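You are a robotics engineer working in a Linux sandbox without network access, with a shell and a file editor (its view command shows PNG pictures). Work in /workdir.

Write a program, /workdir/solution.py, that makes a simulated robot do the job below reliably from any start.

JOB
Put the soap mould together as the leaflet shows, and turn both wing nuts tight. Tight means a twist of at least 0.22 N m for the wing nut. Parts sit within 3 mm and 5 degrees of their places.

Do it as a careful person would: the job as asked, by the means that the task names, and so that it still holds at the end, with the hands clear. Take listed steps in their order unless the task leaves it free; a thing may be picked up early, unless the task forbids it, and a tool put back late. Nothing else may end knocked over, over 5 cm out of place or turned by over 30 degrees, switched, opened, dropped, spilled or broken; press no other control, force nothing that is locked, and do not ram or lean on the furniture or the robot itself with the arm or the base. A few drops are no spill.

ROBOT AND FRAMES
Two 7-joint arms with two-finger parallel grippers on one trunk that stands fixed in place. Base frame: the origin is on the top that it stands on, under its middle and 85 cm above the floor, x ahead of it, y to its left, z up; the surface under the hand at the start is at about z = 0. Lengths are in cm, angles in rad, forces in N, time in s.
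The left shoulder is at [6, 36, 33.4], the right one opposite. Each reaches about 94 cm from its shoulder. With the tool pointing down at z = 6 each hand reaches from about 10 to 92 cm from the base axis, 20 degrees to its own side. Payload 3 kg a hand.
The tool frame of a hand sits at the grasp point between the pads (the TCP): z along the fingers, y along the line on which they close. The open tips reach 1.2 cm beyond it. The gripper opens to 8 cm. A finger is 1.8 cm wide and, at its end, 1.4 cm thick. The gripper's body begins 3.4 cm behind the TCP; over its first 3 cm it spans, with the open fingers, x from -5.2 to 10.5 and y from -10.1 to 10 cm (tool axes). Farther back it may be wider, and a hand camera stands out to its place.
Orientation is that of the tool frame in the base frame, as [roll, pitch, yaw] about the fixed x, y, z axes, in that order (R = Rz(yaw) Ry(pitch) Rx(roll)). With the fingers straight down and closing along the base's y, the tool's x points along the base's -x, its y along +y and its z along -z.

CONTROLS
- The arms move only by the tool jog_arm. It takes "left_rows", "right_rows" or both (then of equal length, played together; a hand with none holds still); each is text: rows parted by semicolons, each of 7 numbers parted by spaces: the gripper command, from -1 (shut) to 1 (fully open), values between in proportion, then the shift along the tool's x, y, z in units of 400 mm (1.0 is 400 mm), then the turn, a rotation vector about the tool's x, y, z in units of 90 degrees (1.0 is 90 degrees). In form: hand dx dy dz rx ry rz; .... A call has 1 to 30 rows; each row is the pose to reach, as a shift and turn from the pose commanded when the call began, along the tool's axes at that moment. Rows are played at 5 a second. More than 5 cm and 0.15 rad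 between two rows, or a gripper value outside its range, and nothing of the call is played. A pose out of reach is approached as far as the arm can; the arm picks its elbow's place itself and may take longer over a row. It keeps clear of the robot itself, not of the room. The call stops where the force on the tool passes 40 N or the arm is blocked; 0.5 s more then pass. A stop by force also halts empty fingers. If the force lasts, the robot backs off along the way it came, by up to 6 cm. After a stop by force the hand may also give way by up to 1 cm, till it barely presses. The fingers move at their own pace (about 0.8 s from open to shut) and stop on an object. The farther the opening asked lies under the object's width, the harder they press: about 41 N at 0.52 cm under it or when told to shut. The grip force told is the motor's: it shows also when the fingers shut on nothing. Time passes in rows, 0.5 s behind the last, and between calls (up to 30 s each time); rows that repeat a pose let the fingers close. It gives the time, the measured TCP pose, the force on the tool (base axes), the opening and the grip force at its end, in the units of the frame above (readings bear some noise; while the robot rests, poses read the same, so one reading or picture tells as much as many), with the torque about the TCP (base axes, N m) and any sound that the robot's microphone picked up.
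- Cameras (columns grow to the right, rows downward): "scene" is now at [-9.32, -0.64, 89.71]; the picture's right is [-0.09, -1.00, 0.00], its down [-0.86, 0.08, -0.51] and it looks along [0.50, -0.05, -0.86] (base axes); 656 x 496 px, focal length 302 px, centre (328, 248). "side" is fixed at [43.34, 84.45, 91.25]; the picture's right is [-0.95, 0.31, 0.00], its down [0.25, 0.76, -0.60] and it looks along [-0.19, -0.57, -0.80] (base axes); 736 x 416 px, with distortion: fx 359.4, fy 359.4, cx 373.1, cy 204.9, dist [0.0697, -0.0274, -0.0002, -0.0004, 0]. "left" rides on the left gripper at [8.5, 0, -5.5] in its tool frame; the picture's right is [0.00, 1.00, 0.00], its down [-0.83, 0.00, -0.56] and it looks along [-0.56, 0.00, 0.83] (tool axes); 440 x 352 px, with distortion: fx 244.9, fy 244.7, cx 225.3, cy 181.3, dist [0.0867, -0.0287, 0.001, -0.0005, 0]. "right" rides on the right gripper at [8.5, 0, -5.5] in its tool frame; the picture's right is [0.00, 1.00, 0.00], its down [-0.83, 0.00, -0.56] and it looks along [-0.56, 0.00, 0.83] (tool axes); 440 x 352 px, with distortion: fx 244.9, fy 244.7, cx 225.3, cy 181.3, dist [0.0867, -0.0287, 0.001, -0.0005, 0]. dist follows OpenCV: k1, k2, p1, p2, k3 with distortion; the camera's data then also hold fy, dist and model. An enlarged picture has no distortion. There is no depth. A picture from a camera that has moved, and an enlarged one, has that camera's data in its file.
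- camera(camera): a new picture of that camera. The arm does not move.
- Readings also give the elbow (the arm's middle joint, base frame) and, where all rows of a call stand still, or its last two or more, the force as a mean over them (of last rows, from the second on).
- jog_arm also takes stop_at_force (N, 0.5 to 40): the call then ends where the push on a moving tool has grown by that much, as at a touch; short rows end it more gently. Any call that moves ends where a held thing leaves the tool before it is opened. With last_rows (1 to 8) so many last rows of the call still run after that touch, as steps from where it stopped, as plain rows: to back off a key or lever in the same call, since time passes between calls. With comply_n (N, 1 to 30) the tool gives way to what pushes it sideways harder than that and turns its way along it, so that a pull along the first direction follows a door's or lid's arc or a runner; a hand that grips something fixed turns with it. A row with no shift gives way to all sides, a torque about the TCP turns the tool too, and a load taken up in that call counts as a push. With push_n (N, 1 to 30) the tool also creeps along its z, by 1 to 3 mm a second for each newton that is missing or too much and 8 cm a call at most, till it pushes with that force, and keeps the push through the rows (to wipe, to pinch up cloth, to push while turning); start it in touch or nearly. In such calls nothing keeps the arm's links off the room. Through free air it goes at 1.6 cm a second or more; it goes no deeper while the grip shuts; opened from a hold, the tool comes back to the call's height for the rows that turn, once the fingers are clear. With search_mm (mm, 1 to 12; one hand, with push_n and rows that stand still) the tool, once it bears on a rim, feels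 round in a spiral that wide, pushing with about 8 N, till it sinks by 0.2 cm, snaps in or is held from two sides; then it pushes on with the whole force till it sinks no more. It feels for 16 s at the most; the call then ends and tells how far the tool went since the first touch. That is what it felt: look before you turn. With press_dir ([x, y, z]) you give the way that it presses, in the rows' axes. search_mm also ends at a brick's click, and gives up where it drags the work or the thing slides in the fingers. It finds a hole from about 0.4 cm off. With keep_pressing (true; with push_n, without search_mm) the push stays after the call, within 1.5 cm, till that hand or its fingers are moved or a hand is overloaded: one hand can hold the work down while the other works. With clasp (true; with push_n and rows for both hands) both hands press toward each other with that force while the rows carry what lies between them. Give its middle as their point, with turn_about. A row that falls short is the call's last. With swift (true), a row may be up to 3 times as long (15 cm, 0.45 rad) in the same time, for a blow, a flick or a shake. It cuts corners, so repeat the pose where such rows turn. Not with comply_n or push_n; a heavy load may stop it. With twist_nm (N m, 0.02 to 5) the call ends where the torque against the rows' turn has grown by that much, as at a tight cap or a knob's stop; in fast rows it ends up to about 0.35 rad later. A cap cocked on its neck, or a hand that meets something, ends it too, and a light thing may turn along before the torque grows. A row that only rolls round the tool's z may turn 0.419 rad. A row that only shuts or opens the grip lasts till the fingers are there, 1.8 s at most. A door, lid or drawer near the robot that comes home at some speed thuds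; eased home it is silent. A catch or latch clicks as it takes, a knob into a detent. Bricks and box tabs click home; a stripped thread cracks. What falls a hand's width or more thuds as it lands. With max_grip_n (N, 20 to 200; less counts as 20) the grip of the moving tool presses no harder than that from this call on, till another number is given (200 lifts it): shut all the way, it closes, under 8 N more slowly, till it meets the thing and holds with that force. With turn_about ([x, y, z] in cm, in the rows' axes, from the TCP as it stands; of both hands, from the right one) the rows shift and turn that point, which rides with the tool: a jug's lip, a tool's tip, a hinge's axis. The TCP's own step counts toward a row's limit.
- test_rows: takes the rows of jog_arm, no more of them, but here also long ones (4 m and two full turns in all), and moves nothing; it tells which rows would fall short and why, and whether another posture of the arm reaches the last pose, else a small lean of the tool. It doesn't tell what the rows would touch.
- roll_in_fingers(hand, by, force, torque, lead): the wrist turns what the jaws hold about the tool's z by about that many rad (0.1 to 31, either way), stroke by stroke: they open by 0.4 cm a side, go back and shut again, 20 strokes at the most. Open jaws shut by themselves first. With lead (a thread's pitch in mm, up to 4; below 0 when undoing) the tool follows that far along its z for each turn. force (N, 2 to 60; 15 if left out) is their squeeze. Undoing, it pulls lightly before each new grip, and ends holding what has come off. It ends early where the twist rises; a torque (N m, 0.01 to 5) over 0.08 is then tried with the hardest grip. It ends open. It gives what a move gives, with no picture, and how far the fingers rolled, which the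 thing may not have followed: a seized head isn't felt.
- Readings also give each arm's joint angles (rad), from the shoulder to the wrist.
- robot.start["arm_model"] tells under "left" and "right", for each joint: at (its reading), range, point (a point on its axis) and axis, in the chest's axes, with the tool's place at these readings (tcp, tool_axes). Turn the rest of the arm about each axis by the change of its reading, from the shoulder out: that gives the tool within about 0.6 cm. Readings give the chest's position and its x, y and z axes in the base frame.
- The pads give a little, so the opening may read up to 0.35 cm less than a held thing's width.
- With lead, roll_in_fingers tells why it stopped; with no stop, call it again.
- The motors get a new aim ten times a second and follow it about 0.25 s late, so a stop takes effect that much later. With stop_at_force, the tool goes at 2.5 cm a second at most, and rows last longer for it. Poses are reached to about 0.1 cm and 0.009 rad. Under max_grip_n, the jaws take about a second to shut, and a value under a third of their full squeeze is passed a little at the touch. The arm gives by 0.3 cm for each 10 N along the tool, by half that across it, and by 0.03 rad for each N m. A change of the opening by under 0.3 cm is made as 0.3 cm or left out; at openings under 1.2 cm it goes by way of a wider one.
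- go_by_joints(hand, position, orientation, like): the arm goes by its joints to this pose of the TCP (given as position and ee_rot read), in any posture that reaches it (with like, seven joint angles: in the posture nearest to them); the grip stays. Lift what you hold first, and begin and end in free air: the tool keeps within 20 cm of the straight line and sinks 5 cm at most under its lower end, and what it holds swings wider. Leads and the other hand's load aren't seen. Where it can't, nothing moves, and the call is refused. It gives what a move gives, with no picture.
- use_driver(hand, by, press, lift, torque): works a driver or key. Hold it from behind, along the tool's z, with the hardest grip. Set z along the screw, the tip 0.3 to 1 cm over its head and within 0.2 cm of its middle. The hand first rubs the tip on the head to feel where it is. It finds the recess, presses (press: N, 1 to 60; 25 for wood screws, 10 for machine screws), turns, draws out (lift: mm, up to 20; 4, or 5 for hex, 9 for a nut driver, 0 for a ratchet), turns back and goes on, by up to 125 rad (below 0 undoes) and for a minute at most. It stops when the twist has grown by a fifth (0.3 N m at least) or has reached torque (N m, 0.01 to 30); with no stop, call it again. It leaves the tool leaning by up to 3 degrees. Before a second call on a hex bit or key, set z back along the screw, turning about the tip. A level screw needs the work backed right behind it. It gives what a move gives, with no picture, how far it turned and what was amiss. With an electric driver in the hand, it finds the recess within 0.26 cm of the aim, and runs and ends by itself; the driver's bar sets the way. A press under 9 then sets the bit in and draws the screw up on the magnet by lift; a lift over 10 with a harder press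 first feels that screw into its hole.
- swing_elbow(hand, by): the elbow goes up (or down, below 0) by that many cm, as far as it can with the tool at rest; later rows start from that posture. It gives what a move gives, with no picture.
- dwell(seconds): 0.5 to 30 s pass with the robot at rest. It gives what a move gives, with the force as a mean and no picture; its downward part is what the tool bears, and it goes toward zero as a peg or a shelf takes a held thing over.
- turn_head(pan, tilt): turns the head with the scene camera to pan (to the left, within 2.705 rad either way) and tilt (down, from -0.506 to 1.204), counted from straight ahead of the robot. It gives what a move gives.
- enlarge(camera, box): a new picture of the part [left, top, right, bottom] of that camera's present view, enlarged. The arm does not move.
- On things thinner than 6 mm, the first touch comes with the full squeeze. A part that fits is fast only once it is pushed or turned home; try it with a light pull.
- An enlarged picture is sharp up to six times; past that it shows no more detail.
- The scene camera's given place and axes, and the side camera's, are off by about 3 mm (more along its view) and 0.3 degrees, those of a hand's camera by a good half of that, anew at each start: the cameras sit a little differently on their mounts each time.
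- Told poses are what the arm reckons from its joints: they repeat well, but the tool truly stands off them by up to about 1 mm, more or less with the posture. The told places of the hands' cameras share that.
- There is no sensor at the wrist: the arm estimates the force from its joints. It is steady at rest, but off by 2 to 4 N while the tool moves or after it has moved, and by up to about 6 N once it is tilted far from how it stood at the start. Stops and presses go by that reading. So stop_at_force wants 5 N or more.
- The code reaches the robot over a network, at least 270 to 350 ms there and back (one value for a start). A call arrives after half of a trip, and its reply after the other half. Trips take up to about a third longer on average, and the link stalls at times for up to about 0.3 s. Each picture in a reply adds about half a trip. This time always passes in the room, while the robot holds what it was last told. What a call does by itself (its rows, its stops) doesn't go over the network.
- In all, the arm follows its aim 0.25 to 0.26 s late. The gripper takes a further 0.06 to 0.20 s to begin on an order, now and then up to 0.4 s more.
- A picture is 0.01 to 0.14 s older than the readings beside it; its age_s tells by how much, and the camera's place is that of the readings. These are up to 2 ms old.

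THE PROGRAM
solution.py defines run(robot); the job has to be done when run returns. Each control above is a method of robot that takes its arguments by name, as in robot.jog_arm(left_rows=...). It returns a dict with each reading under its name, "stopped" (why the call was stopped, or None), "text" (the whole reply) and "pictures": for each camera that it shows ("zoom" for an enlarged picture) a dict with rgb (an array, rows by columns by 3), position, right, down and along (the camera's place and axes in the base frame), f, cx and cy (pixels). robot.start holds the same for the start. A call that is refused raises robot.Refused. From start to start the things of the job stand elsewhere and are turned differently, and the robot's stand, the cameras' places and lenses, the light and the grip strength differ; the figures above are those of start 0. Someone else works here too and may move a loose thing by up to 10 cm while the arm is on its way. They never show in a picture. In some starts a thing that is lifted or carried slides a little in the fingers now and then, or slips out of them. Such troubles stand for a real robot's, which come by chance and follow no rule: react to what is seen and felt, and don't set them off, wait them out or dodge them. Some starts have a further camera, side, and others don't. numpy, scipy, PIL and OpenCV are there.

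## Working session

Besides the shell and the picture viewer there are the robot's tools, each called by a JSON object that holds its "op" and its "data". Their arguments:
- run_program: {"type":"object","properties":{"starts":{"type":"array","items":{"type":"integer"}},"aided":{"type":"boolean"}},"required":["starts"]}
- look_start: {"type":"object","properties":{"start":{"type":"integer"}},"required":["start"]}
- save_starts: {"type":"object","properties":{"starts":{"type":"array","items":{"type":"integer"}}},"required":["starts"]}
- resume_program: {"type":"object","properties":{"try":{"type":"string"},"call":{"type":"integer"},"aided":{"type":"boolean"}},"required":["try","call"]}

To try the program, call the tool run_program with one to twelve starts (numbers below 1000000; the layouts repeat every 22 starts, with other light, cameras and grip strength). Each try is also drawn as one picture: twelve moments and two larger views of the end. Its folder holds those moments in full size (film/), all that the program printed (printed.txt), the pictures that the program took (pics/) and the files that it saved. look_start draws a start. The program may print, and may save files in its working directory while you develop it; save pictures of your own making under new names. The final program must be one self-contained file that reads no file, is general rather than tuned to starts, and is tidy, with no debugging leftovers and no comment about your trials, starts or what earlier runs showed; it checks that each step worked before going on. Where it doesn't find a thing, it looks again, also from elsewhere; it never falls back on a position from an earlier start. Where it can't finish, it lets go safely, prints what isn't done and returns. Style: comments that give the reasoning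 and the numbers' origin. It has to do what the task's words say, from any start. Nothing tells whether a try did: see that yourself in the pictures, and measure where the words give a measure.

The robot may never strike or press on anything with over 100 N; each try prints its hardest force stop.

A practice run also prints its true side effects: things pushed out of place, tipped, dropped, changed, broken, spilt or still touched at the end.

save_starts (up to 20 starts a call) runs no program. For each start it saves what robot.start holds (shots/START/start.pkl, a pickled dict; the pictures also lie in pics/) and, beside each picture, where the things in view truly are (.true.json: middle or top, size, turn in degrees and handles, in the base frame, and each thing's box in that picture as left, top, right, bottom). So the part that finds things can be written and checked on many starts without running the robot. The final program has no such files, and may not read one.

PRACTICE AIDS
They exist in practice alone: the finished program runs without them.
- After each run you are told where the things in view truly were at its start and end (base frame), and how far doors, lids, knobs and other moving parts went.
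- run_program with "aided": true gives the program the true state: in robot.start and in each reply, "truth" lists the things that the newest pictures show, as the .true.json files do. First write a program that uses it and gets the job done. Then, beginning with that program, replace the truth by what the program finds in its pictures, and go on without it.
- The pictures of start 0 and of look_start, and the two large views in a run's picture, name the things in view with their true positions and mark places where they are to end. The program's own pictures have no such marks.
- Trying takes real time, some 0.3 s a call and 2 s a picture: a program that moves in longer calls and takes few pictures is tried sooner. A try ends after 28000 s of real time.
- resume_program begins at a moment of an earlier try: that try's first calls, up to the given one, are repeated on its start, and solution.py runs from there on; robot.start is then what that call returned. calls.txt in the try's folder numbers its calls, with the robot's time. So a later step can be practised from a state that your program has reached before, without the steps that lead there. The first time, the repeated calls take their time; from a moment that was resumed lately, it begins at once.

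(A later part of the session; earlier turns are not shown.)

{"op": "run_program", "data": {"starts": [2,3,4,6,7,8,9,10,11,13,15,18], "aided": true}}

```text
start 2: the program did not end by itself; ended at 527 s after 293 calls; force stops 0; side effects: none; picture: runs/032_start2/film.png
truly, at the start (base frame, cm): mould side middle [33.3, 33.8, 3.7], turned 0.0 degrees; mould side middle [33.3, 26.0, 3.7], turned 0.0 degrees; long divider middle [33.3, 29.9, 3.7], turned 0.0 degrees; mould end middle [35.3, -8.7, 3.4], turned 0.0 degrees; mould end middle [35.3, -12.0, 3.4], turned 0.0 degrees; cross divider middle [35.3, -14.9, 3.4], turned 0.0 degrees; cross divider middle [35.3, -17.6, 3.4], turned 0.0 degrees; cross divider middle [35.3, -20.3, 3.4], turned 0.0 degrees; clamp block middle [23.1, 18.1, 3.6], turned -90.0 degrees; clamp block middle [23.8, -21.3, 3.6], turned 39.0 degrees; wing nut middle [24.7, -3.9, 1.7], turned -162.0 degrees; wing nut middle [20.8, -14.3, 1.7], turned -50.0 degrees; stain spray trigger middle [50.3, 25.3, 18.3], turned to -0.0 degrees (shut 0.0, open 18.0); sprayer pump handle middle [63.0, 12.0, 24.1], slid to 0.0 (shut 0.0, open 9.0); stain spray middle [53.5, 25.8, 11.8], turned -170.0 degrees; sprayer trigger button middle [63.0, 6.2, 21.0], slid to -0.0 (shut 0.0, open 0.4)
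truly, at the end (base frame, cm): mould side middle [30.9, 8.2, 4.6], turned 90.0 degrees; mould side middle [42.5, 8.2, 4.6], turned -90.0 degrees; long divider middle [36.7, 8.2, 4.6], turned -90.0 degrees; mould end middle [36.6, 17.1, 4.9], turned 0.0 degrees; mould end middle [36.7, -0.6, 4.9], turned 0.0 degrees; cross divider middle [36.6, 8.2, 4.9], turned 0.0 degrees; cross divider middle [36.7, 12.4, 4.9], turned -180.0 degrees; cross divider middle [36.7, 3.9, 4.9], turned -180.0 degrees; clamp block middle [36.7, 18.9, 5.4], turned 90.0 degrees; clamp block middle [36.8, -2.6, 5.4], turned -90.0 degrees; wing nut middle [24.9, -3.8, 1.7], turned -162.0 degrees; wing nut middle [20.9, -14.4, 1.7], turned -50.0 degrees; soap flaker crank middle [29.3, -33.0, 9.8], turned to 0.0 degrees (shut 0.0, open 360.0); grater drum middle [38.0, -33.0, 13.5], turned to 0.0 degrees (shut 0.0, open 360.0); flake drawer middle [37.1, -33.0, 2.7], slid to 0.0 (shut 0.0, open 8.0); rechargeable battery middle [49.8, -12.0, 2.5], turned -90.0 degrees
truly, parts that move: stain spray trigger turns from 0 (shut) to 18 (open) degrees: -0 at the start, -0 to -0 on the way, -0 at the end; sprayer pump handle slides from 0 (shut) to 90 (open) mm: 0 at the start, 0 to 0 on the way, 0 at the end; sprayer trigger button slides from 0 (shut) to 4 (open) mm: -0 at the start, -0 to -0 on the way, -0 at the end; grater drum turns from 0 (shut) to 360 (open) degrees: 0 at the start, 0 to 0 on the way, 0 at the end; soap flaker crank turns from 0 (shut) to 360 (open) degrees: 0 at the start, 0 to 0 on the way, 0 at the end; flake drawer slides from 0 (shut) to 80 (open) mm: 0 at the start, 0 to 0 on the way, 0 at the end; softener pump slides from 0 (shut) to 13 (open) mm: -0 at the start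, -0 to -0 on the way, -0 at the end

start 3: the program ran to its end; ended at 1331 s after 661 calls; force stops 0; side effects: none; picture: runs/032_start3/film.png
truly, at the start (base frame, cm): mould side middle [33.3, 28.8, 3.7], turned 0.0 degrees; mould side middle [33.3, 21.0, 3.7], turned 0.0 degrees; long divider middle [33.3, 24.9, 3.7], turned 0.0 degrees; mould end middle [35.3, -13.7, 3.4], turned 0.0 degrees; mould end middle [35.3, -17.0, 3.4], turned 0.0 degrees; cross divider middle [35.3, -19.9, 3.4], turned 0.0 degrees; cross divider middle [35.3, -22.6, 3.4], turned 0.0 degrees; cross divider middle [35.3, -25.3, 3.4], turned 0.0 degrees; clamp block middle [16.0, -10.0, 2.5], turned 177.0 degrees; clamp block middle [24.6, -4.7, 3.6], turned -75.0 degrees; wing nut middle [22.6, -25.7, 1.7], turned -27.0 degrees; wing nut middle [21.5, -14.7, 1.7], turned 22.0 degrees; stain spray trigger middle [50.3, 20.3, 18.3], turned to -0.0 degrees (shut 0.0, open 18.0); sprayer pump handle middle [63.0, 7.0, 24.1], slid to 0.0 (shut 0.0, open 9.0); sprayer trigger button middle [63.0, 1.2, 21.0], slid to -0.0 (shut 0.0, open 0.4); grater drum middle [38.0, -38.0, 13.5], turned to 0.0 degrees (shut 0.0, open 360.0)
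truly, at the end (base frame, cm): mould side middle [30.9, 3.1, 4.6], turned -91.0 degrees; mould side middle [42.5, 3.1, 4.6], turned -90.0 degrees; long divider middle [36.7, 3.1, 4.6], turned -91.0 degrees; mould end middle [36.8, 12.0, 4.9], turned 180.0 degrees; mould end middle [36.6, -5.7, 4.9], turned 0.0 degrees; cross divider middle [36.7, 3.1, 4.9], turned 0.0 degrees; cross divider middle [36.8, 7.4, 4.9], turned 0.0 degrees; cross divider middle [36.7, -1.1, 4.9], turned 0.0 degrees; clamp block middle [36.5, -7.6, 5.4], turned -90.0 degrees; clamp block middle [36.8, 13.9, 5.4], turned 90.0 degrees; wing nut middle [36.6, -8.2, 9.1], turned -2.0 degrees; wing nut middle [36.8, 14.6, 9.1], turned -105.0 degrees; water pitcher middle [28.6, 79.0, 8.5], turned -125.0 degrees; detergent pump middle [64.1, 78.0, 22.9], slid to -0.0 (shut 0.0, open 1.3); softener pump middle [64.0, 64.0, 22.9], slid to -0.0 (shut 0.0, open 1.3); hand-crank washer lid middle [52.8, 105.0, 24.0], turned to -0.0 degrees (shut 0.0, open 100.0)
truly, parts that move: stain spray trigger turns from 0 (shut) to 18 (open) degrees: -0 at the start, -0 to -0 on the way, -0 at the end; sprayer pump handle slides from 0 (shut) to 90 (open) mm: 0 at the start, 0 to 0 on the way, 0 at the end; sprayer trigger button slides from 0 (shut) to 4 (open) mm: -0 at the start, -0 to -0 on the way, -0 at the end; grater drum turns from 0 (shut) to 360 (open) degrees: 0 at the start, 0 to 0 on the way, 0 at the end; shutter crank turns from 0 (shut) to 360 (open) degrees: 0 at the start, 0 to 0 on the way, 0 at the end; soap flaker crank turns from 0 (shut) to 360 (open) degrees: 0 at the start, 0 to 0 on the way, 0 at the end; flake drawer slides from 0 (shut) to 80 (open) mm: 0 at the start, 0 to 0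 on the way, 0 at the end; softener pump slides from 0 (shut) to 13 (open) mm: -0 at the start, -0 to -0 on the way, -0 at the end
The mould is together and both wing nuts are tight.
calls 659 t 1330.3 cpu 236

start 4: the program did not end by itself; ended at 495 s after 280 calls; force stops 0; side effects: none; picture: runs/032_start4/film.png
truly, at the start (base frame, cm): mould side middle [28.3, 28.8, 3.7], turned 0.0 degrees; mould side middle [28.3, 21.0, 3.7], turned 0.0 degrees; long divider middle [28.3, 24.9, 3.7], turned 0.0 degrees; mould end middle [30.3, -13.7, 3.4], turned 0.0 degrees; mould end middle [30.3, -17.0, 3.4], turned 0.0 degrees; cross divider middle [30.3, -19.9, 3.4], turned 0.0 degrees; cross divider middle [30.3, -22.6, 3.4], turned 0.0 degrees; cross divider middle [30.3, -25.3, 3.4], turned 0.0 degrees; clamp block middle [18.1, 13.2, 3.6], turned -90.0 degrees; clamp block middle [18.4, -24.6, 3.6], turned -92.0 degrees; wing nut middle [16.2, -15.3, 1.7], turned 177.0 degrees; wing nut middle [17.6, -7.1, 1.7], turned -102.0 degrees; sprayer pump handle middle [58.0, 7.0, 24.1], slid to 0.0 (shut 0.0, open 9.0); sprayer trigger button middle [58.0, 1.2, 21.0], slid to -0.0 (shut 0.0, open 0.4); shutter crank middle [65.1, -23.0, 38.4], turned to 0.0 degrees (shut 0.0, open 360.0); stain spray trigger middle [45.3, 20.3, 18.3], turned to -0.0 degrees (shut 0.0, open 18.0)
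truly, at the end (base frame, cm): mould side middle [25.9, 3.1, 4.6], turned 90.0 degrees; mould side middle [37.6, 3.1, 4.6], turned -90.0 degrees; long divider middle [31.7, 3.1, 4.6], turned -90.0 degrees; mould end middle [31.7, 12.0, 4.9], turned 180.0 degrees; mould end middle [31.7, -5.7, 4.9], turned 0.0 degrees; cross divider middle [31.7, 3.1, 4.9], turned 0.0 degrees; cross divider middle [31.8, 7.4, 4.9], turned -180.0 degrees; cross divider middle [31.8, -1.1, 4.9], turned 180.0 degrees; clamp block middle [31.7, 13.9, 5.4], turned 90.0 degrees; clamp block middle [31.7, -7.6, 5.4], turned -90.0 degrees; wing nut middle [16.4, -15.3, 1.7], turned 177.0 degrees; wing nut middle [17.6, -6.9, 1.7], turned -102.0 degrees; soap mould board middle [28.3, 2.0, 1.2], turned -90.0 degrees; mould base middle [31.7, 3.2, 5.3], turned -90.0 degrees; soap flaker crank middle [24.3, -38.0, 9.8], turned to 0.0 degrees (shut 0.0, open 360.0); rechargeable battery middle [44.8, -17.0, 2.5], turned -90.0 degrees
truly, parts that move: sprayer pump handle slides from 0 (shut) to 90 (open) mm: 0 at the start, 0 to 0 on the way, 0 at the end; sprayer trigger button slides from 0 (shut) to 4 (open) mm: -0 at the start, -0 to -0 on the way, -0 at the end; shutter crank turns from 0 (shut) to 360 (open) degrees: 0 at the start, 0 to 0 on the way, 0 at the end; stain spray trigger turns from 0 (shut) to 18 (open) degrees: -0 at the start, -0 to -0 on the way, -0 at the end; grater drum turns from 0 (shut) to 360 (open) degrees: 0 at the start, 0 to 0 on the way, 0 at the end; soap flaker crank turns from 0 (shut) to 360 (open) degrees: 0 at the start, 0 to 0 on the way, 0 at the end; flake drawer slides from 0 (shut) to 80 (open) mm: 0 at the start, 0 to 0 on the way, 0 at the end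; softener pump slides from 0 (shut) to 13 (open) mm: -0 at the start, -0 to -0 on the way, -0 at the end

start 6: the program ran to its end; ended at 1266 s after 643 calls; force stops 0; side effects: none; picture: runs/032_start6/film.png
truly, at the start (base frame, cm): mould side middle [33.3, 33.8, 3.7], turned 0.0 degrees; mould side middle [33.3, 26.0, 3.7], turned 0.0 degrees; long divider middle [33.3, 29.9, 3.7], turned 0.0 degrees; mould end middle [35.3, -8.7, 3.4], turned 0.0 degrees; mould end middle [35.3, -12.0, 3.4], turned 0.0 degrees; cross divider middle [35.3, -14.9, 3.4], turned 0.0 degrees; cross divider middle [35.3, -17.6, 3.4], turned 0.0 degrees; cross divider middle [35.3, -20.3, 3.4], turned 0.0 degrees; clamp block middle [23.1, 18.2, 3.6], turned -90.0 degrees; clamp block middle [16.2, -14.3, 1.3], turned 53.0 degrees; wing nut middle [18.9, -10.4, 0.8], turned 20.0 degrees; wing nut middle [24.9, 0.6, 1.7], turned -166.0 degrees; stain spray trigger middle [50.3, 25.3, 18.3], turned to -0.0 degrees (shut 0.0, open 18.0); sprayer pump handle middle [63.0, 12.0, 24.1], slid to 0.0 (shut 0.0, open 9.0); stain spray middle [53.5, 25.8, 11.8], turned -170.0 degrees; sprayer trigger button middle [63.0, 6.2, 21.0], slid to -0.0 (shut 0.0, open 0.4)
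truly, at the end (base frame, cm): mould side middle [31.0, 8.1, 4.6], turned 90.0 degrees; mould side middle [42.6, 8.1, 4.6], turned -90.0 degrees; long divider middle [36.8, 8.1, 4.6], turned -90.0 degrees; mould end middle [36.8, 16.9, 4.9], turned 0.0 degrees; mould end middle [36.8, -0.7, 4.9], turned 0.0 degrees; cross divider middle [36.8, 8.1, 4.9], turned 0.0 degrees; cross divider middle [36.9, 12.3, 4.9], turned -180.0 degrees; cross divider middle [36.9, 3.8, 4.9], turned 180.0 degrees; clamp block middle [36.9, 18.8, 5.4], turned 90.0 degrees; clamp block middle [36.8, -2.7, 5.4], turned -90.0 degrees; wing nut middle [36.8, -3.3, 9.1], turned 97.0 degrees; wing nut middle [36.8, 19.5, 9.1], turned -170.0 degrees; water pitcher middle [28.6, 84.0, 8.5], turned -125.0 degrees; softener pump middle [64.0, 69.0, 22.9], slid to -0.0 (shut 0.0, open 1.3); detergent pump middle [64.0, 83.0, 22.9], slid to -0.0 (shut 0.0, open 1.3); soap mould leaflet middle [47.4, 57.8, 13.3], turned -90.0 degrees
truly, parts that move: stain spray trigger turns from 0 (shut) to 18 (open) degrees: -0 at the start, -0 to -0 on the way, -0 at the end; sprayer pump handle slides from 0 (shut) to 90 (open) mm: 0 at the start, 0 to 0 on the way, 0 at the end; sprayer trigger button slides from 0 (shut) to 4 (open) mm: -0 at the start, -0 to -0 on the way, -0 at the end; grater drum turns from 0 (shut) to 360 (open) degrees: 0 at the start, 0 to 0 on the way, 0 at the end; soap flaker crank turns from 0 (shut) to 360 (open) degrees: 0 at the start, 0 to 0 on the way, 0 at the end; flake drawer slides from 0 (shut) to 80 (open) mm: 0 at the start, 0 to 0 on the way, 0 at the end; softener pump slides from 0 (shut) to 13 (open) mm: -0 at the start, -0 to -0 on the way, -0 at the end; detergent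 pump slides from 0 (shut) to 13 (open) mm: -0 at the start, -0 to -0 on the way, -0 at the end
The mould is together and both wing nuts are tight.
calls 643 t 1266.0 cpu 200

start 7: the program ran to its end; ended at 1455 s after 721 calls; force stops 1, the hardest at 40 N; side effects: none; picture: runs/032_start7/film.png
truly, at the start (base frame, cm): mould side middle [33.3, 23.8, 3.7], turned 0.0 degrees; mould side middle [33.3, 16.0, 3.7], turned 0.0 degrees; long divider middle [33.3, 19.9, 3.7], turned 0.0 degrees; mould end middle [35.3, -18.7, 3.4], turned 0.0 degrees; mould end middle [24.5, -29.7, 3.1], turned 94.0 degrees; cross divider middle [35.3, -24.9, 3.4], turned 0.0 degrees; cross divider middle [35.3, -27.6, 3.4], turned 0.0 degrees; cross divider middle [35.3, -30.3, 3.4], turned 0.0 degrees; clamp block middle [23.1, 8.2, 3.6], turned -90.0 degrees; clamp block middle [16.5, -24.8, 1.3], turned 100.0 degrees; wing nut middle [23.1, -8.0, 2.0], turned -90.0 degrees; wing nut middle [24.2, -17.2, 1.7], turned -136.0 degrees; sprayer pump handle middle [63.0, 2.0, 24.1], slid to 0.0 (shut 0.0, open 9.0); sprayer trigger button middle [63.0, -3.8, 21.0], slid to -0.0 (shut 0.0, open 0.4); sprayer vent button middle [66.4, 2.0, 19.0], slid to -0.0 (shut 0.0, open 0.4); stain spray trigger middle [50.3, 15.3, 18.3], turned to -0.0 degrees (shut 0.0, open 18.0)
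truly, at the end (base frame, cm): mould side middle [42.4, -1.8, 4.6], turned 90.0 degrees; mould side middle [30.8, -1.8, 4.6], turned -90.0 degrees; long divider middle [36.6, -1.8, 4.6], turned 90.0 degrees; mould end middle [36.6, -10.6, 4.9], turned 0.0 degrees; mould end middle [36.6, 7.0, 4.9], turned 0.0 degrees; cross divider middle [36.6, -1.8, 4.9], turned 0.0 degrees; cross divider middle [36.6, 2.4, 4.9], turned 0.0 degrees; cross divider middle [36.7, -6.1, 4.9], turned 180.0 degrees; clamp block middle [36.7, 8.9, 5.4], turned 91.0 degrees; clamp block middle [36.6, -12.6, 5.4], turned -90.0 degrees; wing nut middle [36.6, 9.6, 9.1], turned -130.0 degrees; wing nut middle [36.6, -13.2, 9.1], turned -54.0 degrees; water pitcher middle [28.6, 74.0, 8.5], turned -125.0 degrees; softener pump middle [64.0, 59.0, 22.9], slid to -0.0 (shut 0.0, open 1.3)
truly, parts that move: sprayer pump handle slides from 0 (shut) to 90 (open) mm: 0 at the start, 0 to 0 on the way, 0 at the end; sprayer trigger button slides from 0 (shut) to 4 (open) mm: -0 at the start, -0 to -0 on the way, -0 at the end; sprayer vent button slides from 0 (shut) to 4 (open) mm: -0 at the start, -0 to -0 on the way, -0 at the end; stain spray trigger turns from 0 (shut) to 18 (open) degrees: -0 at the start, -0 to -0 on the way, -0 at the end; grater drum turns from 0 (shut) to 360 (open) degrees: 0 at the start, 0 to 0 on the way, 0 at the end; soap flaker crank turns from 0 (shut) to 360 (open) degrees: 0 at the start, 0 to 0 on the way, 0 at the end; flake drawer slides from 0 (shut) to 80 (open) mm: 0 at the start, 0 to 0 on the way, 0 at the end; softener pump slides from 0 (shut) to 13 (open) mm: -0 at the start, -0 to -0 on the way, -0 at the end
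Not done: a clamp block does not show in its seat
calls 720 t 1454.8 cpu 227

start 8: the program ran to its end; ended at 954 s after 499 calls; force stops 0; side effects: none; picture: runs/032_start8/film.png
truly, at the start (base frame, cm): mould side middle [33.3, 28.8, 3.7], turned 0.0 degrees; mould side middle [33.3, 21.0, 3.7], turned 0.0 degrees; long divider middle [33.3, 24.9, 3.7], turned 0.0 degrees; mould end middle [35.3, -13.7, 3.4], turned 0.0 degrees; mould end middle [35.3, -17.0, 3.4], turned 0.0 degrees; cross divider middle [35.3, -19.9, 3.4], turned 0.0 degrees; cross divider middle [35.3, -22.6, 3.4], turned 0.0 degrees; cross divider middle [35.3, -25.3, 3.4], turned 0.0 degrees; clamp block middle [20.7, -16.9, 3.6], turned 175.0 degrees; clamp block middle [23.1, 5.2, 3.6], turned -90.0 degrees; wing nut middle [23.1, -3.0, 2.0], turned -90.0 degrees; wing nut middle [22.0, -25.0, 1.7], turned 78.0 degrees; shutter crank middle [70.1, -23.0, 38.4], turned to 0.0 degrees (shut 0.0, open 360.0); stain spray trigger middle [50.3, 20.3, 18.3], turned to -0.0 degrees (shut 0.0, open 18.0); sprayer pump handle middle [63.0, 7.0, 24.1], slid to 0.0 (shut 0.0, open 9.0); stain spray middle [53.5, 20.8, 11.8], turned -170.0 degrees
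truly, at the end (base frame, cm): mould side middle [30.8, 3.1, 4.6], turned 90.0 degrees; mould side middle [42.4, 3.1, 4.6], turned -90.0 degrees; long divider middle [36.6, 3.1, 4.6], turned -90.0 degrees; mould end middle [36.7, 11.9, 4.9], turned 180.0 degrees; mould end middle [36.6, -5.7, 4.9], turned -1.0 degrees; cross divider middle [36.7, 3.0, 4.9], turned 0.0 degrees; cross divider middle [36.6, 7.3, 4.9], turned 0.0 degrees; cross divider middle [36.7, -1.2, 4.9], turned 180.0 degrees; clamp block middle [36.7, 13.9, 5.4], turned 89.0 degrees; clamp block middle [36.6, -7.7, 5.4], turned -90.0 degrees; wing nut middle [36.7, 14.5, 9.1], turned 36.0 degrees; wing nut middle [36.6, -8.3, 9.1], turned 102.0 degrees; water pitcher middle [28.6, 79.0, 8.5], turned -125.0 degrees; detergent pump middle [64.0, 78.0, 22.9], slid to -0.0 (shut 0.0, open 1.3); softener pump middle [64.0, 64.0, 22.9], slid to -0.0 (shut 0.0, open 1.3); hand-crank washer lid middle [52.8, 105.0, 24.0], turned to -0.0 degrees (shut 0.0, open 100.0)
truly, parts that move: shutter crank turns from 0 (shut) to 360 (open) degrees: 0 at the start, 0 to 0 on the way, 0 at the end; stain spray trigger turns from 0 (shut) to 18 (open) degrees: -0 at the start, -0 to -0 on the way, -0 at the end; sprayer pump handle slides from 0 (shut) to 90 (open) mm: 0 at the start, 0 to 0 on the way, 0 at the end; sprayer vent button slides from 0 (shut) to 4 (open) mm: -0 at the start, -0 to -0 on the way, -0 at the end; sprayer trigger button slides from 0 (shut) to 4 (open) mm: -0 at the start, -0 to -0 on the way, -0 at the end; soap flaker crank turns from 0 (shut) to 360 (open) degrees: 0 at the start, 0 to 0 on the way, 0 at the end; grater drum turns from 0 (shut) to 360 (open) degrees: 0 at the start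, 0 to 0 on the way, 0 at the end; flake drawer slides from 0 (shut) to 80 (open) mm: 0 at the start, 0 to 0 on the way, 0 at the end
The mould is together and both wing nuts are tight.
calls 499 t 954.2 cpu 113

start 9: the program ran to its end; ended at 1131 s after 573 calls; force stops 0; side effects: none; picture: runs/032_start9/film.png
truly, at the start (base frame, cm): mould side middle [33.3, 23.8, 3.7], turned 0.0 degrees; mould side middle [33.3, 16.0, 3.7], turned 0.0 degrees; long divider middle [33.3, 19.9, 3.7], turned 0.0 degrees; mould end middle [29.6, -18.6, 3.3], turned 179.0 degrees; mould end middle [35.3, -22.0, 3.4], turned 0.0 degrees; cross divider middle [35.3, -24.9, 3.4], turned 0.0 degrees; cross divider middle [35.3, -27.6, 3.4], turned 0.0 degrees; cross divider middle [35.3, -30.3, 3.4], turned 0.0 degrees; clamp block middle [23.1, 8.2, 3.6], turned -90.0 degrees; clamp block middle [23.1, 0.2, 3.6], turned -90.0 degrees; wing nut middle [19.3, -14.3, 1.0], turned 84.0 degrees; wing nut middle [21.5, -29.5, 1.7], turned -59.0 degrees; sprayer pump handle middle [63.0, 2.0, 24.1], slid to 0.0 (shut 0.0, open 9.0); stain spray trigger middle [50.3, 15.3, 18.3], turned to -0.0 degrees (shut 0.0, open 18.0); sprayer vent button middle [66.4, 2.0, 19.0], slid to -0.0 (shut 0.0, open 0.4); stain spray middle [53.5, 15.8, 11.8], turned -170.0 degrees
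truly, at the end (base frame, cm): mould side middle [30.9, -1.9, 4.6], turned 90.0 degrees; mould side middle [42.5, -2.0, 4.6], turned -90.0 degrees; long divider middle [36.7, -2.0, 4.6], turned -90.0 degrees; mould end middle [36.8, 6.9, 4.9], turned 0.0 degrees; mould end middle [36.6, -10.8, 4.9], turned 0.0 degrees; cross divider middle [36.7, -2.0, 4.9], turned 0.0 degrees; cross divider middle [36.7, 2.2, 4.9], turned 0.0 degrees; cross divider middle [36.7, -6.2, 4.9], turned 180.0 degrees; clamp block middle [36.7, 8.8, 5.4], turned 90.0 degrees; clamp block middle [36.6, -12.6, 5.4], turned -90.0 degrees; wing nut middle [36.7, 9.5, 9.1], turned -79.0 degrees; wing nut middle [36.6, -13.3, 9.1], turned 72.0 degrees; water pitcher middle [28.6, 74.0, 8.5], turned -125.0 degrees; hand-crank washer lid middle [52.8, 100.0, 24.0], turned to -0.0 degrees (shut 0.0, open 100.0); detergent pump middle [64.0, 73.0, 22.9], slid to -0.0 (shut 0.0, open 1.3); softener pump middle [64.0, 59.0, 22.9], slid to -0.0 (shut 0.0, open 1.3)
truly, parts that move: sprayer pump handle slides from 0 (shut) to 90 (open) mm: 0 at the start, 0 to 0 on the way, 0 at the end; stain spray trigger turns from 0 (shut) to 18 (open) degrees: -0 at the start, -0 to -0 on the way, -0 at the end; sprayer vent button slides from 0 (shut) to 4 (open) mm: -0 at the start, -0 to -0 on the way, -0 at the end; shutter crank turns from 0 (shut) to 360 (open) degrees: 0 at the start, 0 to 0 on the way, 0 at the end; grater drum turns from 0 (shut) to 360 (open) degrees: 0 at the start, 0 to 0 on the way, 0 at the end; sprayer trigger button slides from 0 (shut) to 4 (open) mm: -0 at the start, -0 to -0 on the way, -0 at the end; soap flaker crank turns from 0 (shut) to 360 (open) degrees: 0 at the start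, 0 to 0 on the way, 0 at the end; flake drawer slides from 0 (shut) to 80 (open) mm: 0 at the start, 0 to 0 on the way, 0 at the end
The mould is together and both wing nuts are tight.
calls 570 t 1130.8 cpu 172

start 10: the program ran to its end; ended at 924 s after 496 calls; force stops 0; side effects: none; picture: runs/032_start10/film.png
truly, at the start (base frame, cm): mould side middle [33.3, 23.8, 3.7], turned 0.0 degrees; mould side middle [33.3, 16.0, 3.7], turned 0.0 degrees; long divider middle [33.3, 19.9, 3.7], turned 0.0 degrees; mould end middle [35.3, -18.7, 3.4], turned 0.0 degrees; mould end middle [35.3, -22.0, 3.4], turned 0.0 degrees; cross divider middle [35.3, -24.9, 3.4], turned 0.0 degrees; cross divider middle [35.3, -27.6, 3.4], turned 0.0 degrees; cross divider middle [35.3, -30.3, 3.4], turned 0.0 degrees; clamp block middle [23.1, 8.2, 3.6], turned -90.0 degrees; clamp block middle [19.8, -24.4, 3.6], turned 43.0 degrees; wing nut middle [23.1, -8.0, 2.0], turned -90.0 degrees; wing nut middle [20.4, -15.2, 1.7], turned 28.0 degrees; sprayer pump handle middle [63.0, 2.0, 24.1], slid to 0.0 (shut 0.0, open 9.0); sprayer trigger button middle [63.0, -3.8, 21.0], slid to -0.0 (shut 0.0, open 0.4); stain spray trigger middle [50.3, 15.3, 18.3], turned to -0.0 degrees (shut 0.0, open 18.0); pressure sprayer middle [63.0, 1.3, 10.5], turned 90.0 degrees
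truly, at the end (base frame, cm): mould side middle [31.0, -1.7, 4.6], turned 90.0 degrees; mould side middle [42.6, -1.8, 4.6], turned -90.0 degrees; long divider middle [36.8, -1.7, 4.6], turned -90.0 degrees; mould end middle [36.8, 7.1, 4.9], turned 180.0 degrees; mould end middle [36.7, -10.5, 4.9], turned 0.0 degrees; cross divider middle [36.8, -1.7, 4.9], turned -1.0 degrees; cross divider middle [36.8, 2.5, 4.9], turned 0.0 degrees; cross divider middle [36.8, -5.9, 4.9], turned 180.0 degrees; clamp block middle [36.7, -12.4, 5.4], turned -91.0 degrees; clamp block middle [36.8, 9.1, 5.4], turned 90.0 degrees; wing nut middle [36.8, 9.7, 9.1], turned -77.0 degrees; wing nut middle [36.7, -13.1, 9.1], turned 101.0 degrees; water pitcher middle [28.6, 74.0, 8.5], turned -125.0 degrees; hand-crank washer lid middle [52.8, 100.0, 24.0], turned to -0.0 degrees (shut 0.0, open 100.0); detergent pump middle [64.0, 73.0, 22.9], slid to -0.0 (shut 0.0, open 1.3); softener pump middle [64.0, 59.0, 22.9], slid to -0.0 (shut 0.0, open 1.3)
truly, parts that move: sprayer pump handle slides from 0 (shut) to 90 (open) mm: 0 at the start, 0 to 0 on the way, 0 at the end; sprayer trigger button slides from 0 (shut) to 4 (open) mm: -0 at the start, -0 to -0 on the way, -0 at the end; stain spray trigger turns from 0 (shut) to 18 (open) degrees: -0 at the start, -0 to -0 on the way, -0 at the end; soap flaker crank turns from 0 (shut) to 360 (open) degrees: 0 at the start, 0 to 0 on the way, 0 at the end; softener pump slides from 0 (shut) to 13 (open) mm: -0 at the start, -0 to -0 on the way, -0 at the end; hand-crank washer lid turns from 0 (shut) to 100 (open) degrees: -0 at the start, -0 to -0 on the way, -0 at the end; detergent pump slides from 0 (shut) to 13 (open) mm: -0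 at the start, -0 to -0 on the way, -0 at the end; flake drawer slides from 0 (shut) to 80 (open) mm: 0 at the start, 0 to 0 on the way, 0 at the end
The mould is together and both wing nuts are tight.
calls 495 t 923.4 cpu 99

start 11: the program ran to its end; ended at 956 s after 507 calls; force stops 0; side effects: none; picture: runs/032_start11/film.png
truly, at the start (base frame, cm): mould side middle [33.3, 28.8, 3.7], turned 0.0 degrees; mould side middle [33.3, 21.0, 3.7], turned 0.0 degrees; long divider middle [33.3, 24.9, 3.7], turned 0.0 degrees; mould end middle [35.3, -13.7, 3.4], turned 0.0 degrees; mould end middle [35.3, -17.0, 3.4], turned 0.0 degrees; cross divider middle [35.3, -19.9, 3.4], turned 0.0 degrees; cross divider middle [35.3, -22.6, 3.4], turned 0.0 degrees; cross divider middle [35.3, -25.3, 3.4], turned 0.0 degrees; clamp block middle [23.1, 13.2, 3.6], turned -90.0 degrees; clamp block middle [23.1, 5.2, 3.6], turned -90.0 degrees; wing nut middle [23.5, -11.1, 1.7], turned -111.0 degrees; wing nut middle [21.9, -17.2, 1.7], turned 77.0 degrees; sprayer pump handle middle [63.0, 7.0, 24.1], slid to 0.0 (shut 0.0, open 9.0); stain spray trigger middle [50.3, 20.3, 18.3], turned to -0.0 degrees (shut 0.0, open 18.0); shutter crank middle [70.1, -23.0, 38.4], turned to 0.0 degrees (shut 0.0, open 360.0); sprayer vent button middle [66.4, 7.0, 19.0], slid to -0.0 (shut 0.0, open 0.4)
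truly, at the end (base frame, cm): mould side middle [30.8, 3.3, 4.6], turned 90.0 degrees; mould side middle [42.4, 3.1, 4.6], turned -90.0 degrees; long divider middle [36.6, 3.2, 4.6], turned -90.0 degrees; mould end middle [36.6, 12.0, 4.9], turned 179.0 degrees; mould end middle [36.5, -5.6, 4.9], turned 0.0 degrees; cross divider middle [36.6, 3.2, 4.9], turned -1.0 degrees; cross divider middle [36.6, 7.4, 4.9], turned -1.0 degrees; cross divider middle [36.5, -1.0, 4.9], turned 180.0 degrees; clamp block middle [36.6, 13.9, 5.4], turned 89.0 degrees; clamp block middle [36.7, -7.6, 5.4], turned -90.0 degrees; wing nut middle [36.6, -8.2, 9.1], turned -71.0 degrees; wing nut middle [36.7, 14.6, 9.1], turned -134.0 degrees; water pitcher middle [28.6, 79.0, 8.5], turned -125.0 degrees; detergent pump middle [64.0, 78.0, 22.9], slid to -0.0 (shut 0.0, open 1.3); softener pump middle [64.0, 64.0, 22.9], slid to -0.0 (shut 0.0, open 1.3); hand-crank washer lid middle [52.8, 105.0, 24.0], turned to -0.0 degrees (shut 0.0, open 100.0)
truly, parts that move: sprayer pump handle slides from 0 (shut) to 90 (open) mm: 0 at the start, 0 to 0 on the way, 0 at the end; stain spray trigger turns from 0 (shut) to 18 (open) degrees: -0 at the start, -0 to -0 on the way, -0 at the end; shutter crank turns from 0 (shut) to 360 (open) degrees: 0 at the start, 0 to 0 on the way, 0 at the end; sprayer vent button slides from 0 (shut) to 4 (open) mm: -0 at the start, -0 to -0 on the way, -0 at the end; sprayer trigger button slides from 0 (shut) to 4 (open) mm: -0 at the start, -0 to -0 on the way, -0 at the end; soap flaker crank turns from 0 (shut) to 360 (open) degrees: 0 at the start, 0 to 0 on the way, 0 at the end; grater drum turns from 0 (shut) to 360 (open) degrees: 0 at the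 start, 0 to 0 on the way, 0 at the end; softener pump slides from 0 (shut) to 13 (open) mm: -0 at the start, -0 to -0 on the way, -0 at the end
The mould is together and both wing nuts are tight.
calls 507 t 955.4 cpu 128

start 13: the program ran to its end; ended at 1547 s after 763 calls; force stops 0; side effects: none; picture: runs/032_start13/film.png
truly, at the start (base frame, cm): mould side middle [33.3, 18.8, 3.7], turned 0.0 degrees; mould side middle [33.3, 11.0, 3.7], turned 0.0 degrees; long divider middle [33.3, 14.9, 3.7], turned 0.0 degrees; mould end middle [35.3, -23.7, 3.4], turned 0.0 degrees; mould end middle [18.8, -26.8, 3.0], turned -6.0 degrees; cross divider middle [35.3, -29.9, 3.4], turned 0.0 degrees; cross divider middle [35.3, -32.6, 3.4], turned 0.0 degrees; cross divider middle [35.3, -35.3, 3.4], turned 0.0 degrees; clamp block middle [23.1, 3.2, 3.6], turned -90.0 degrees; clamp block middle [23.1, -4.8, 3.6], turned -90.0 degrees; wing nut middle [22.1, -19.9, 1.7], turned -158.0 degrees; wing nut middle [25.0, -33.7, 1.7], turned 96.0 degrees; sprayer pump handle middle [63.0, -3.0, 24.1], slid to 0.0 (shut 0.0, open 9.0); stain spray trigger middle [50.3, 10.3, 18.3], turned to -0.0 degrees (shut 0.0, open 18.0); stain spray middle [53.5, 10.8, 11.8], turned -170.0 degrees; shutter crank middle [70.1, -33.0, 38.4], turned to 0.0 degrees (shut 0.0, open 360.0)
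truly, at the end (base frame, cm): mould side middle [30.9, -6.9, 4.6], turned -90.0 degrees; mould side middle [42.4, -7.0, 4.6], turned 89.0 degrees; long divider middle [36.7, -6.9, 4.6], turned 89.0 degrees; mould end middle [36.6, -15.7, 4.9], turned -1.0 degrees; mould end middle [36.7, 1.9, 4.9], turned 179.0 degrees; cross divider middle [36.7, -6.9, 4.9], turned -1.0 degrees; cross divider middle [36.7, -2.7, 4.9], turned -1.0 degrees; cross divider middle [36.7, -11.2, 4.9], turned 0.0 degrees; clamp block middle [36.6, -17.6, 5.4], turned -91.0 degrees; clamp block middle [36.8, 3.8, 5.4], turned 90.0 degrees; wing nut middle [36.6, -18.3, 9.1], turned -77.0 degrees; wing nut middle [36.8, 4.5, 9.1], turned -77.0 degrees; hand-crank washer lid middle [52.8, 95.0, 24.0], turned to -0.0 degrees (shut 0.0, open 100.0); water pitcher middle [28.6, 69.0, 8.5], turned -125.0 degrees; detergent pump middle [64.0, 68.0, 22.9], slid to -0.0 (shut 0.0, open 1.3); grater drum middle [38.0, -48.0, 13.5], turned to 0.0 degrees (shut 0.0, open 360.0)
truly, parts that move: sprayer pump handle slides from 0 (shut) to 90 (open) mm: 0 at the start, 0 to 0 on the way, 0 at the end; stain spray trigger turns from 0 (shut) to 18 (open) degrees: -0 at the start, -0 to -0 on the way, -0 at the end; shutter crank turns from 0 (shut) to 360 (open) degrees: 0 at the start, 0 to 0 on the way, 0 at the end; sprayer trigger button slides from 0 (shut) to 4 (open) mm: -0 at the start, -0 to -0 on the way, -0 at the end; soap flaker crank turns from 0 (shut) to 360 (open) degrees: 0 at the start, 0 to 0 on the way, 0 at the end; flake drawer slides from 0 (shut) to 80 (open) mm: 0 at the start, 0 to 0 on the way, 0 at the end; softener pump slides from 0 (shut) to 13 (open) mm: -0 at the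 start, -0 to -0 on the way, -0 at the end; hand-crank washer lid turns from 0 (shut) to 100 (open) degrees: -0 at the start, -0 to -0 on the way, -0 at the end
The mould is together and both wing nuts are tight.
calls 759 t 1546.9 cpu 200

start 15: the program did not end by itself; ended at 501 s after 279 calls; force stops 0; side effects: none; picture: runs/032_start15/film.png
truly, at the start (base frame, cm): mould side middle [28.3, 28.8, 3.7], turned 0.0 degrees; mould side middle [28.3, 21.0, 3.7], turned 0.0 degrees; long divider middle [28.3, 24.9, 3.7], turned 0.0 degrees; mould end middle [30.3, -13.7, 3.4], turned 0.0 degrees; mould end middle [30.3, -17.0, 3.4], turned 0.0 degrees; cross divider middle [30.3, -19.9, 3.4], turned 0.0 degrees; cross divider middle [30.3, -22.6, 3.4], turned 0.0 degrees; cross divider middle [30.3, -25.3, 3.4], turned 0.0 degrees; clamp block middle [18.1, 13.1, 3.6], turned -90.0 degrees; clamp block middle [20.4, -8.9, 3.6], turned 82.0 degrees; wing nut middle [18.3, -24.1, 1.7], turned 43.0 degrees; wing nut middle [14.3, -19.0, 0.8], turned 52.0 degrees; sprayer pump handle middle [58.0, 7.0, 24.1], slid to 0.0 (shut 0.0, open 9.0); sprayer vent button middle [61.4, 7.0, 19.0], slid to -0.0 (shut 0.0, open 0.4); rechargeable battery middle [44.8, -17.0, 2.5], turned -90.0 degrees; rechargeable battery middle [46.0, -14.0, 2.5], turned -90.0 degrees
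truly, at the end (base frame, cm): mould side middle [25.9, 3.2, 4.6], turned 90.0 degrees; mould side middle [37.5, 3.2, 4.6], turned -90.0 degrees; long divider middle [31.7, 3.2, 4.6], turned 90.0 degrees; mould end middle [31.7, 12.0, 4.9], turned 180.0 degrees; mould end middle [31.7, -5.7, 4.9], turned 0.0 degrees; cross divider middle [31.7, 3.2, 4.9], turned 0.0 degrees; cross divider middle [31.7, 7.3, 4.9], turned -180.0 degrees; cross divider middle [31.7, -1.1, 4.9], turned -180.0 degrees; clamp block middle [31.7, 13.9, 5.4], turned 91.0 degrees; clamp block middle [31.8, -7.5, 5.4], turned -90.0 degrees; wing nut middle [18.4, -23.9, 1.7], turned 43.0 degrees; wing nut middle [14.3, -19.0, 0.8], turned 52.0 degrees; soap flaker crank middle [24.3, -38.0, 9.8], turned to 0.0 degrees (shut 0.0, open 360.0); grater drum middle [33.0, -38.0, 13.5], turned to 0.0 degrees (shut 0.0, open 360.0); soap mould board middle [28.3, 2.0, 1.2], turned -90.0 degrees; flake drawer middle [32.1, -38.0, 2.7], slid to 0.0 (shut 0.0, open 8.0)
truly, parts that move: sprayer pump handle slides from 0 (shut) to 90 (open) mm: 0 at the start, 0 to 0 on the way, 0 at the end; sprayer vent button slides from 0 (shut) to 4 (open) mm: -0 at the start, -0 to -0 on the way, -0 at the end; stain spray trigger turns from 0 (shut) to 18 (open) degrees: -0 at the start, -0 to -0 on the way, -0 at the end; shutter crank turns from 0 (shut) to 360 (open) degrees: 0 at the start, 0 to 0 on the way, 0 at the end; soap flaker crank turns from 0 (shut) to 360 (open) degrees: 0 at the start, 0 to 0 on the way, 0 at the end; grater drum turns from 0 (shut) to 360 (open) degrees: 0 at the start, 0 to 0 on the way, 0 at the end; flake drawer slides from 0 (shut) to 80 (open) mm: 0 at the start, 0 to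 0 on the way, 0 at the end; hand-crank washer lid turns from 0 (shut) to 100 (open) degrees: -0 at the start, -0 to -0 on the way, -0 at the end

start 18: the program ran to its end; ended at 896 s after 479 calls; force stops 0; side effects: none; picture: runs/032_start18/film.png
truly, at the start (base frame, cm): mould side middle [33.3, 28.8, 3.7], turned 0.0 degrees; mould side middle [33.3, 21.0, 3.7], turned 0.0 degrees; long divider middle [33.3, 24.9, 3.7], turned 0.0 degrees; mould end middle [35.3, -13.7, 3.4], turned 0.0 degrees; mould end middle [17.2, -19.5, 0.6], turned -87.0 degrees; cross divider middle [35.3, -19.9, 3.4], turned 0.0 degrees; cross divider middle [35.3, -22.6, 3.4], turned 0.0 degrees; cross divider middle [35.3, -25.3, 3.4], turned 0.0 degrees; clamp block middle [23.1, 13.2, 3.6], turned -90.0 degrees; clamp block middle [24.8, -19.1, 3.6], turned -101.0 degrees; wing nut middle [23.1, -3.0, 2.0], turned -90.0 degrees; wing nut middle [23.1, -10.2, 2.0], turned -90.0 degrees; sprayer pump handle middle [63.0, 7.0, 24.1], slid to 0.0 (shut 0.0, open 9.0); stain spray trigger middle [50.3, 20.3, 18.3], turned to -0.0 degrees (shut 0.0, open 18.0); shutter crank middle [70.1, -23.0, 38.4], turned to 0.0 degrees (shut 0.0, open 360.0); sprayer trigger button middle [63.0, 1.2, 21.0], slid to -0.0 (shut 0.0, open 0.4)
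truly, at the end (base frame, cm): mould side middle [31.0, 3.2, 4.6], turned 90.0 degrees; mould side middle [42.6, 3.2, 4.6], turned -90.0 degrees; long divider middle [36.7, 3.2, 4.6], turned -90.0 degrees; mould end middle [36.8, 12.0, 4.9], turned 180.0 degrees; mould end middle [36.7, -5.7, 4.9], turned 0.0 degrees; cross divider middle [36.8, 3.2, 4.9], turned 0.0 degrees; cross divider middle [36.8, 7.4, 4.9], turned 0.0 degrees; cross divider middle [36.8, -1.1, 4.9], turned 180.0 degrees; clamp block middle [36.7, 13.9, 5.4], turned 89.0 degrees; clamp block middle [36.6, -7.6, 5.4], turned -91.0 degrees; wing nut middle [36.6, -8.2, 9.1], turned -109.0 degrees; wing nut middle [36.8, 14.6, 9.1], turned -110.0 degrees; water pitcher middle [28.6, 79.0, 8.5], turned -125.0 degrees; detergent pump middle [64.0, 78.0, 22.9], slid to -0.0 (shut 0.0, open 1.3); softener pump middle [64.0, 64.0, 22.9], slid to -0.0 (shut 0.0, open 1.3); hand-crank washer lid middle [52.8, 105.0, 24.0], turned to -0.0 degrees (shut 0.0, open 100.0)
truly, parts that move: sprayer pump handle slides from 0 (shut) to 90 (open) mm: 0 at the start, 0 to 0 on the way, 0 at the end; stain spray trigger turns from 0 (shut) to 18 (open) degrees: -0 at the start, -0 to -0 on the way, -0 at the end; shutter crank turns from 0 (shut) to 360 (open) degrees: 0 at the start, 0 to 0 on the way, 0 at the end; sprayer trigger button slides from 0 (shut) to 4 (open) mm: -0 at the start, -0 to -0 on the way, -0 at the end; grater drum turns from 0 (shut) to 360 (open) degrees: 0 at the start, 0 to 0 on the way, 0 at the end; soap flaker crank turns from 0 (shut) to 360 (open) degrees: 0 at the start, 0 to 0 on the way, 0 at the end; flake drawer slides from 0 (shut) to 80 (open) mm: 0 at the start, 0 to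 0 on the way, 0 at the end; softener pump slides from 0 (shut) to 13 (open) mm: -0 at the start, -0 to -0 on the way, -0 at the end
The mould is together and both wing nuts are tight.
calls 479 t 896.2 cpu 44
```

```bash
cd /workdir; for s in 2 4 15; do ls -la runs/032_start$s | head -12; cat runs/032_start$s/printed.txt | tail -5; tail -3 runs/032_start$s/calls.txt | cut -c1-200; done; free -m; dmesg 2>/dev/null | tail -5; cat /sys/fs/cgroup/memory.events /sys/fs/cgroup/memory.max /sys/fs/cgroup/memory.peak 2>/dev/null
```

```text
total 1568
drwxr-xr-x  4 agent agent    4096 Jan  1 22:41 .
drwxr-xr-x 75 agent agent    4096 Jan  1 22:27 ..
-rw-r--r--  1 agent agent    6106 Jan  1  1970 calls.txt
drwxr-xr-x  2 agent agent    4096 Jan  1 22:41 film
-rw-r--r--  1 agent agent 1465804 Jan  1  1970 film.png
drwxr-xr-x  2 agent agent    4096 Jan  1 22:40 pics
-rw-r--r--  1 agent agent       0 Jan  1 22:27 printed.txt
-rw-r--r--  1 agent agent  113940 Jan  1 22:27 solution.py
291 523.8 s enlarge
292 526.7 s go_by_joints
293 527.0 s enlarge
total 1840
drwxr-xr-x  4 agent agent    4096 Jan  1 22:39 .
drwxr-xr-x 75 agent agent    4096 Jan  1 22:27 ..
-rw-r--r--  1 agent agent    5861 Jan  1  1970 calls.txt
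drwxr-xr-x  2 agent agent    4096 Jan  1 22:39 film
-rw-r--r--  1 agent agent 1741648 Jan  1  1970 film.png
drwxr-xr-x  2 agent agent    4096 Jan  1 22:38 pics
-rw-r--r--  1 agent agent       0 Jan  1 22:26 printed.txt
-rw-r--r--  1 agent agent  113940 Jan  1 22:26 solution.py
278 488.9 s enlarge
279 493.9 s go_by_joints
280 494.2 s enlarge
total 1652
drwxr-xr-x  4 agent agent    4096 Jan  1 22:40 .
drwxr-xr-x 75 agent agent    4096 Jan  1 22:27 ..
-rw-r--r--  1 agent agent    5825 Jan  1  1970 calls.txt
drwxr-xr-x  2 agent agent    4096 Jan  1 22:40 film
-rw-r--r--  1 agent agent 1548373 Jan  1  1970 film.png
drwxr-xr-x  2 agent agent    4096 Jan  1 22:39 pics
-rw-r--r--  1 agent agent       0 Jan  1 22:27 printed.txt
-rw-r--r--  1 agent agent  113940 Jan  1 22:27 solution.py
277 495.6 s enlarge
278 500.4 s go_by_joints
279 500.7 s enlarge
               total        used        free      shared  buff/cache   available
Mem:            3984         337        3440          13         434        3646
Swap:              0           0           0
```

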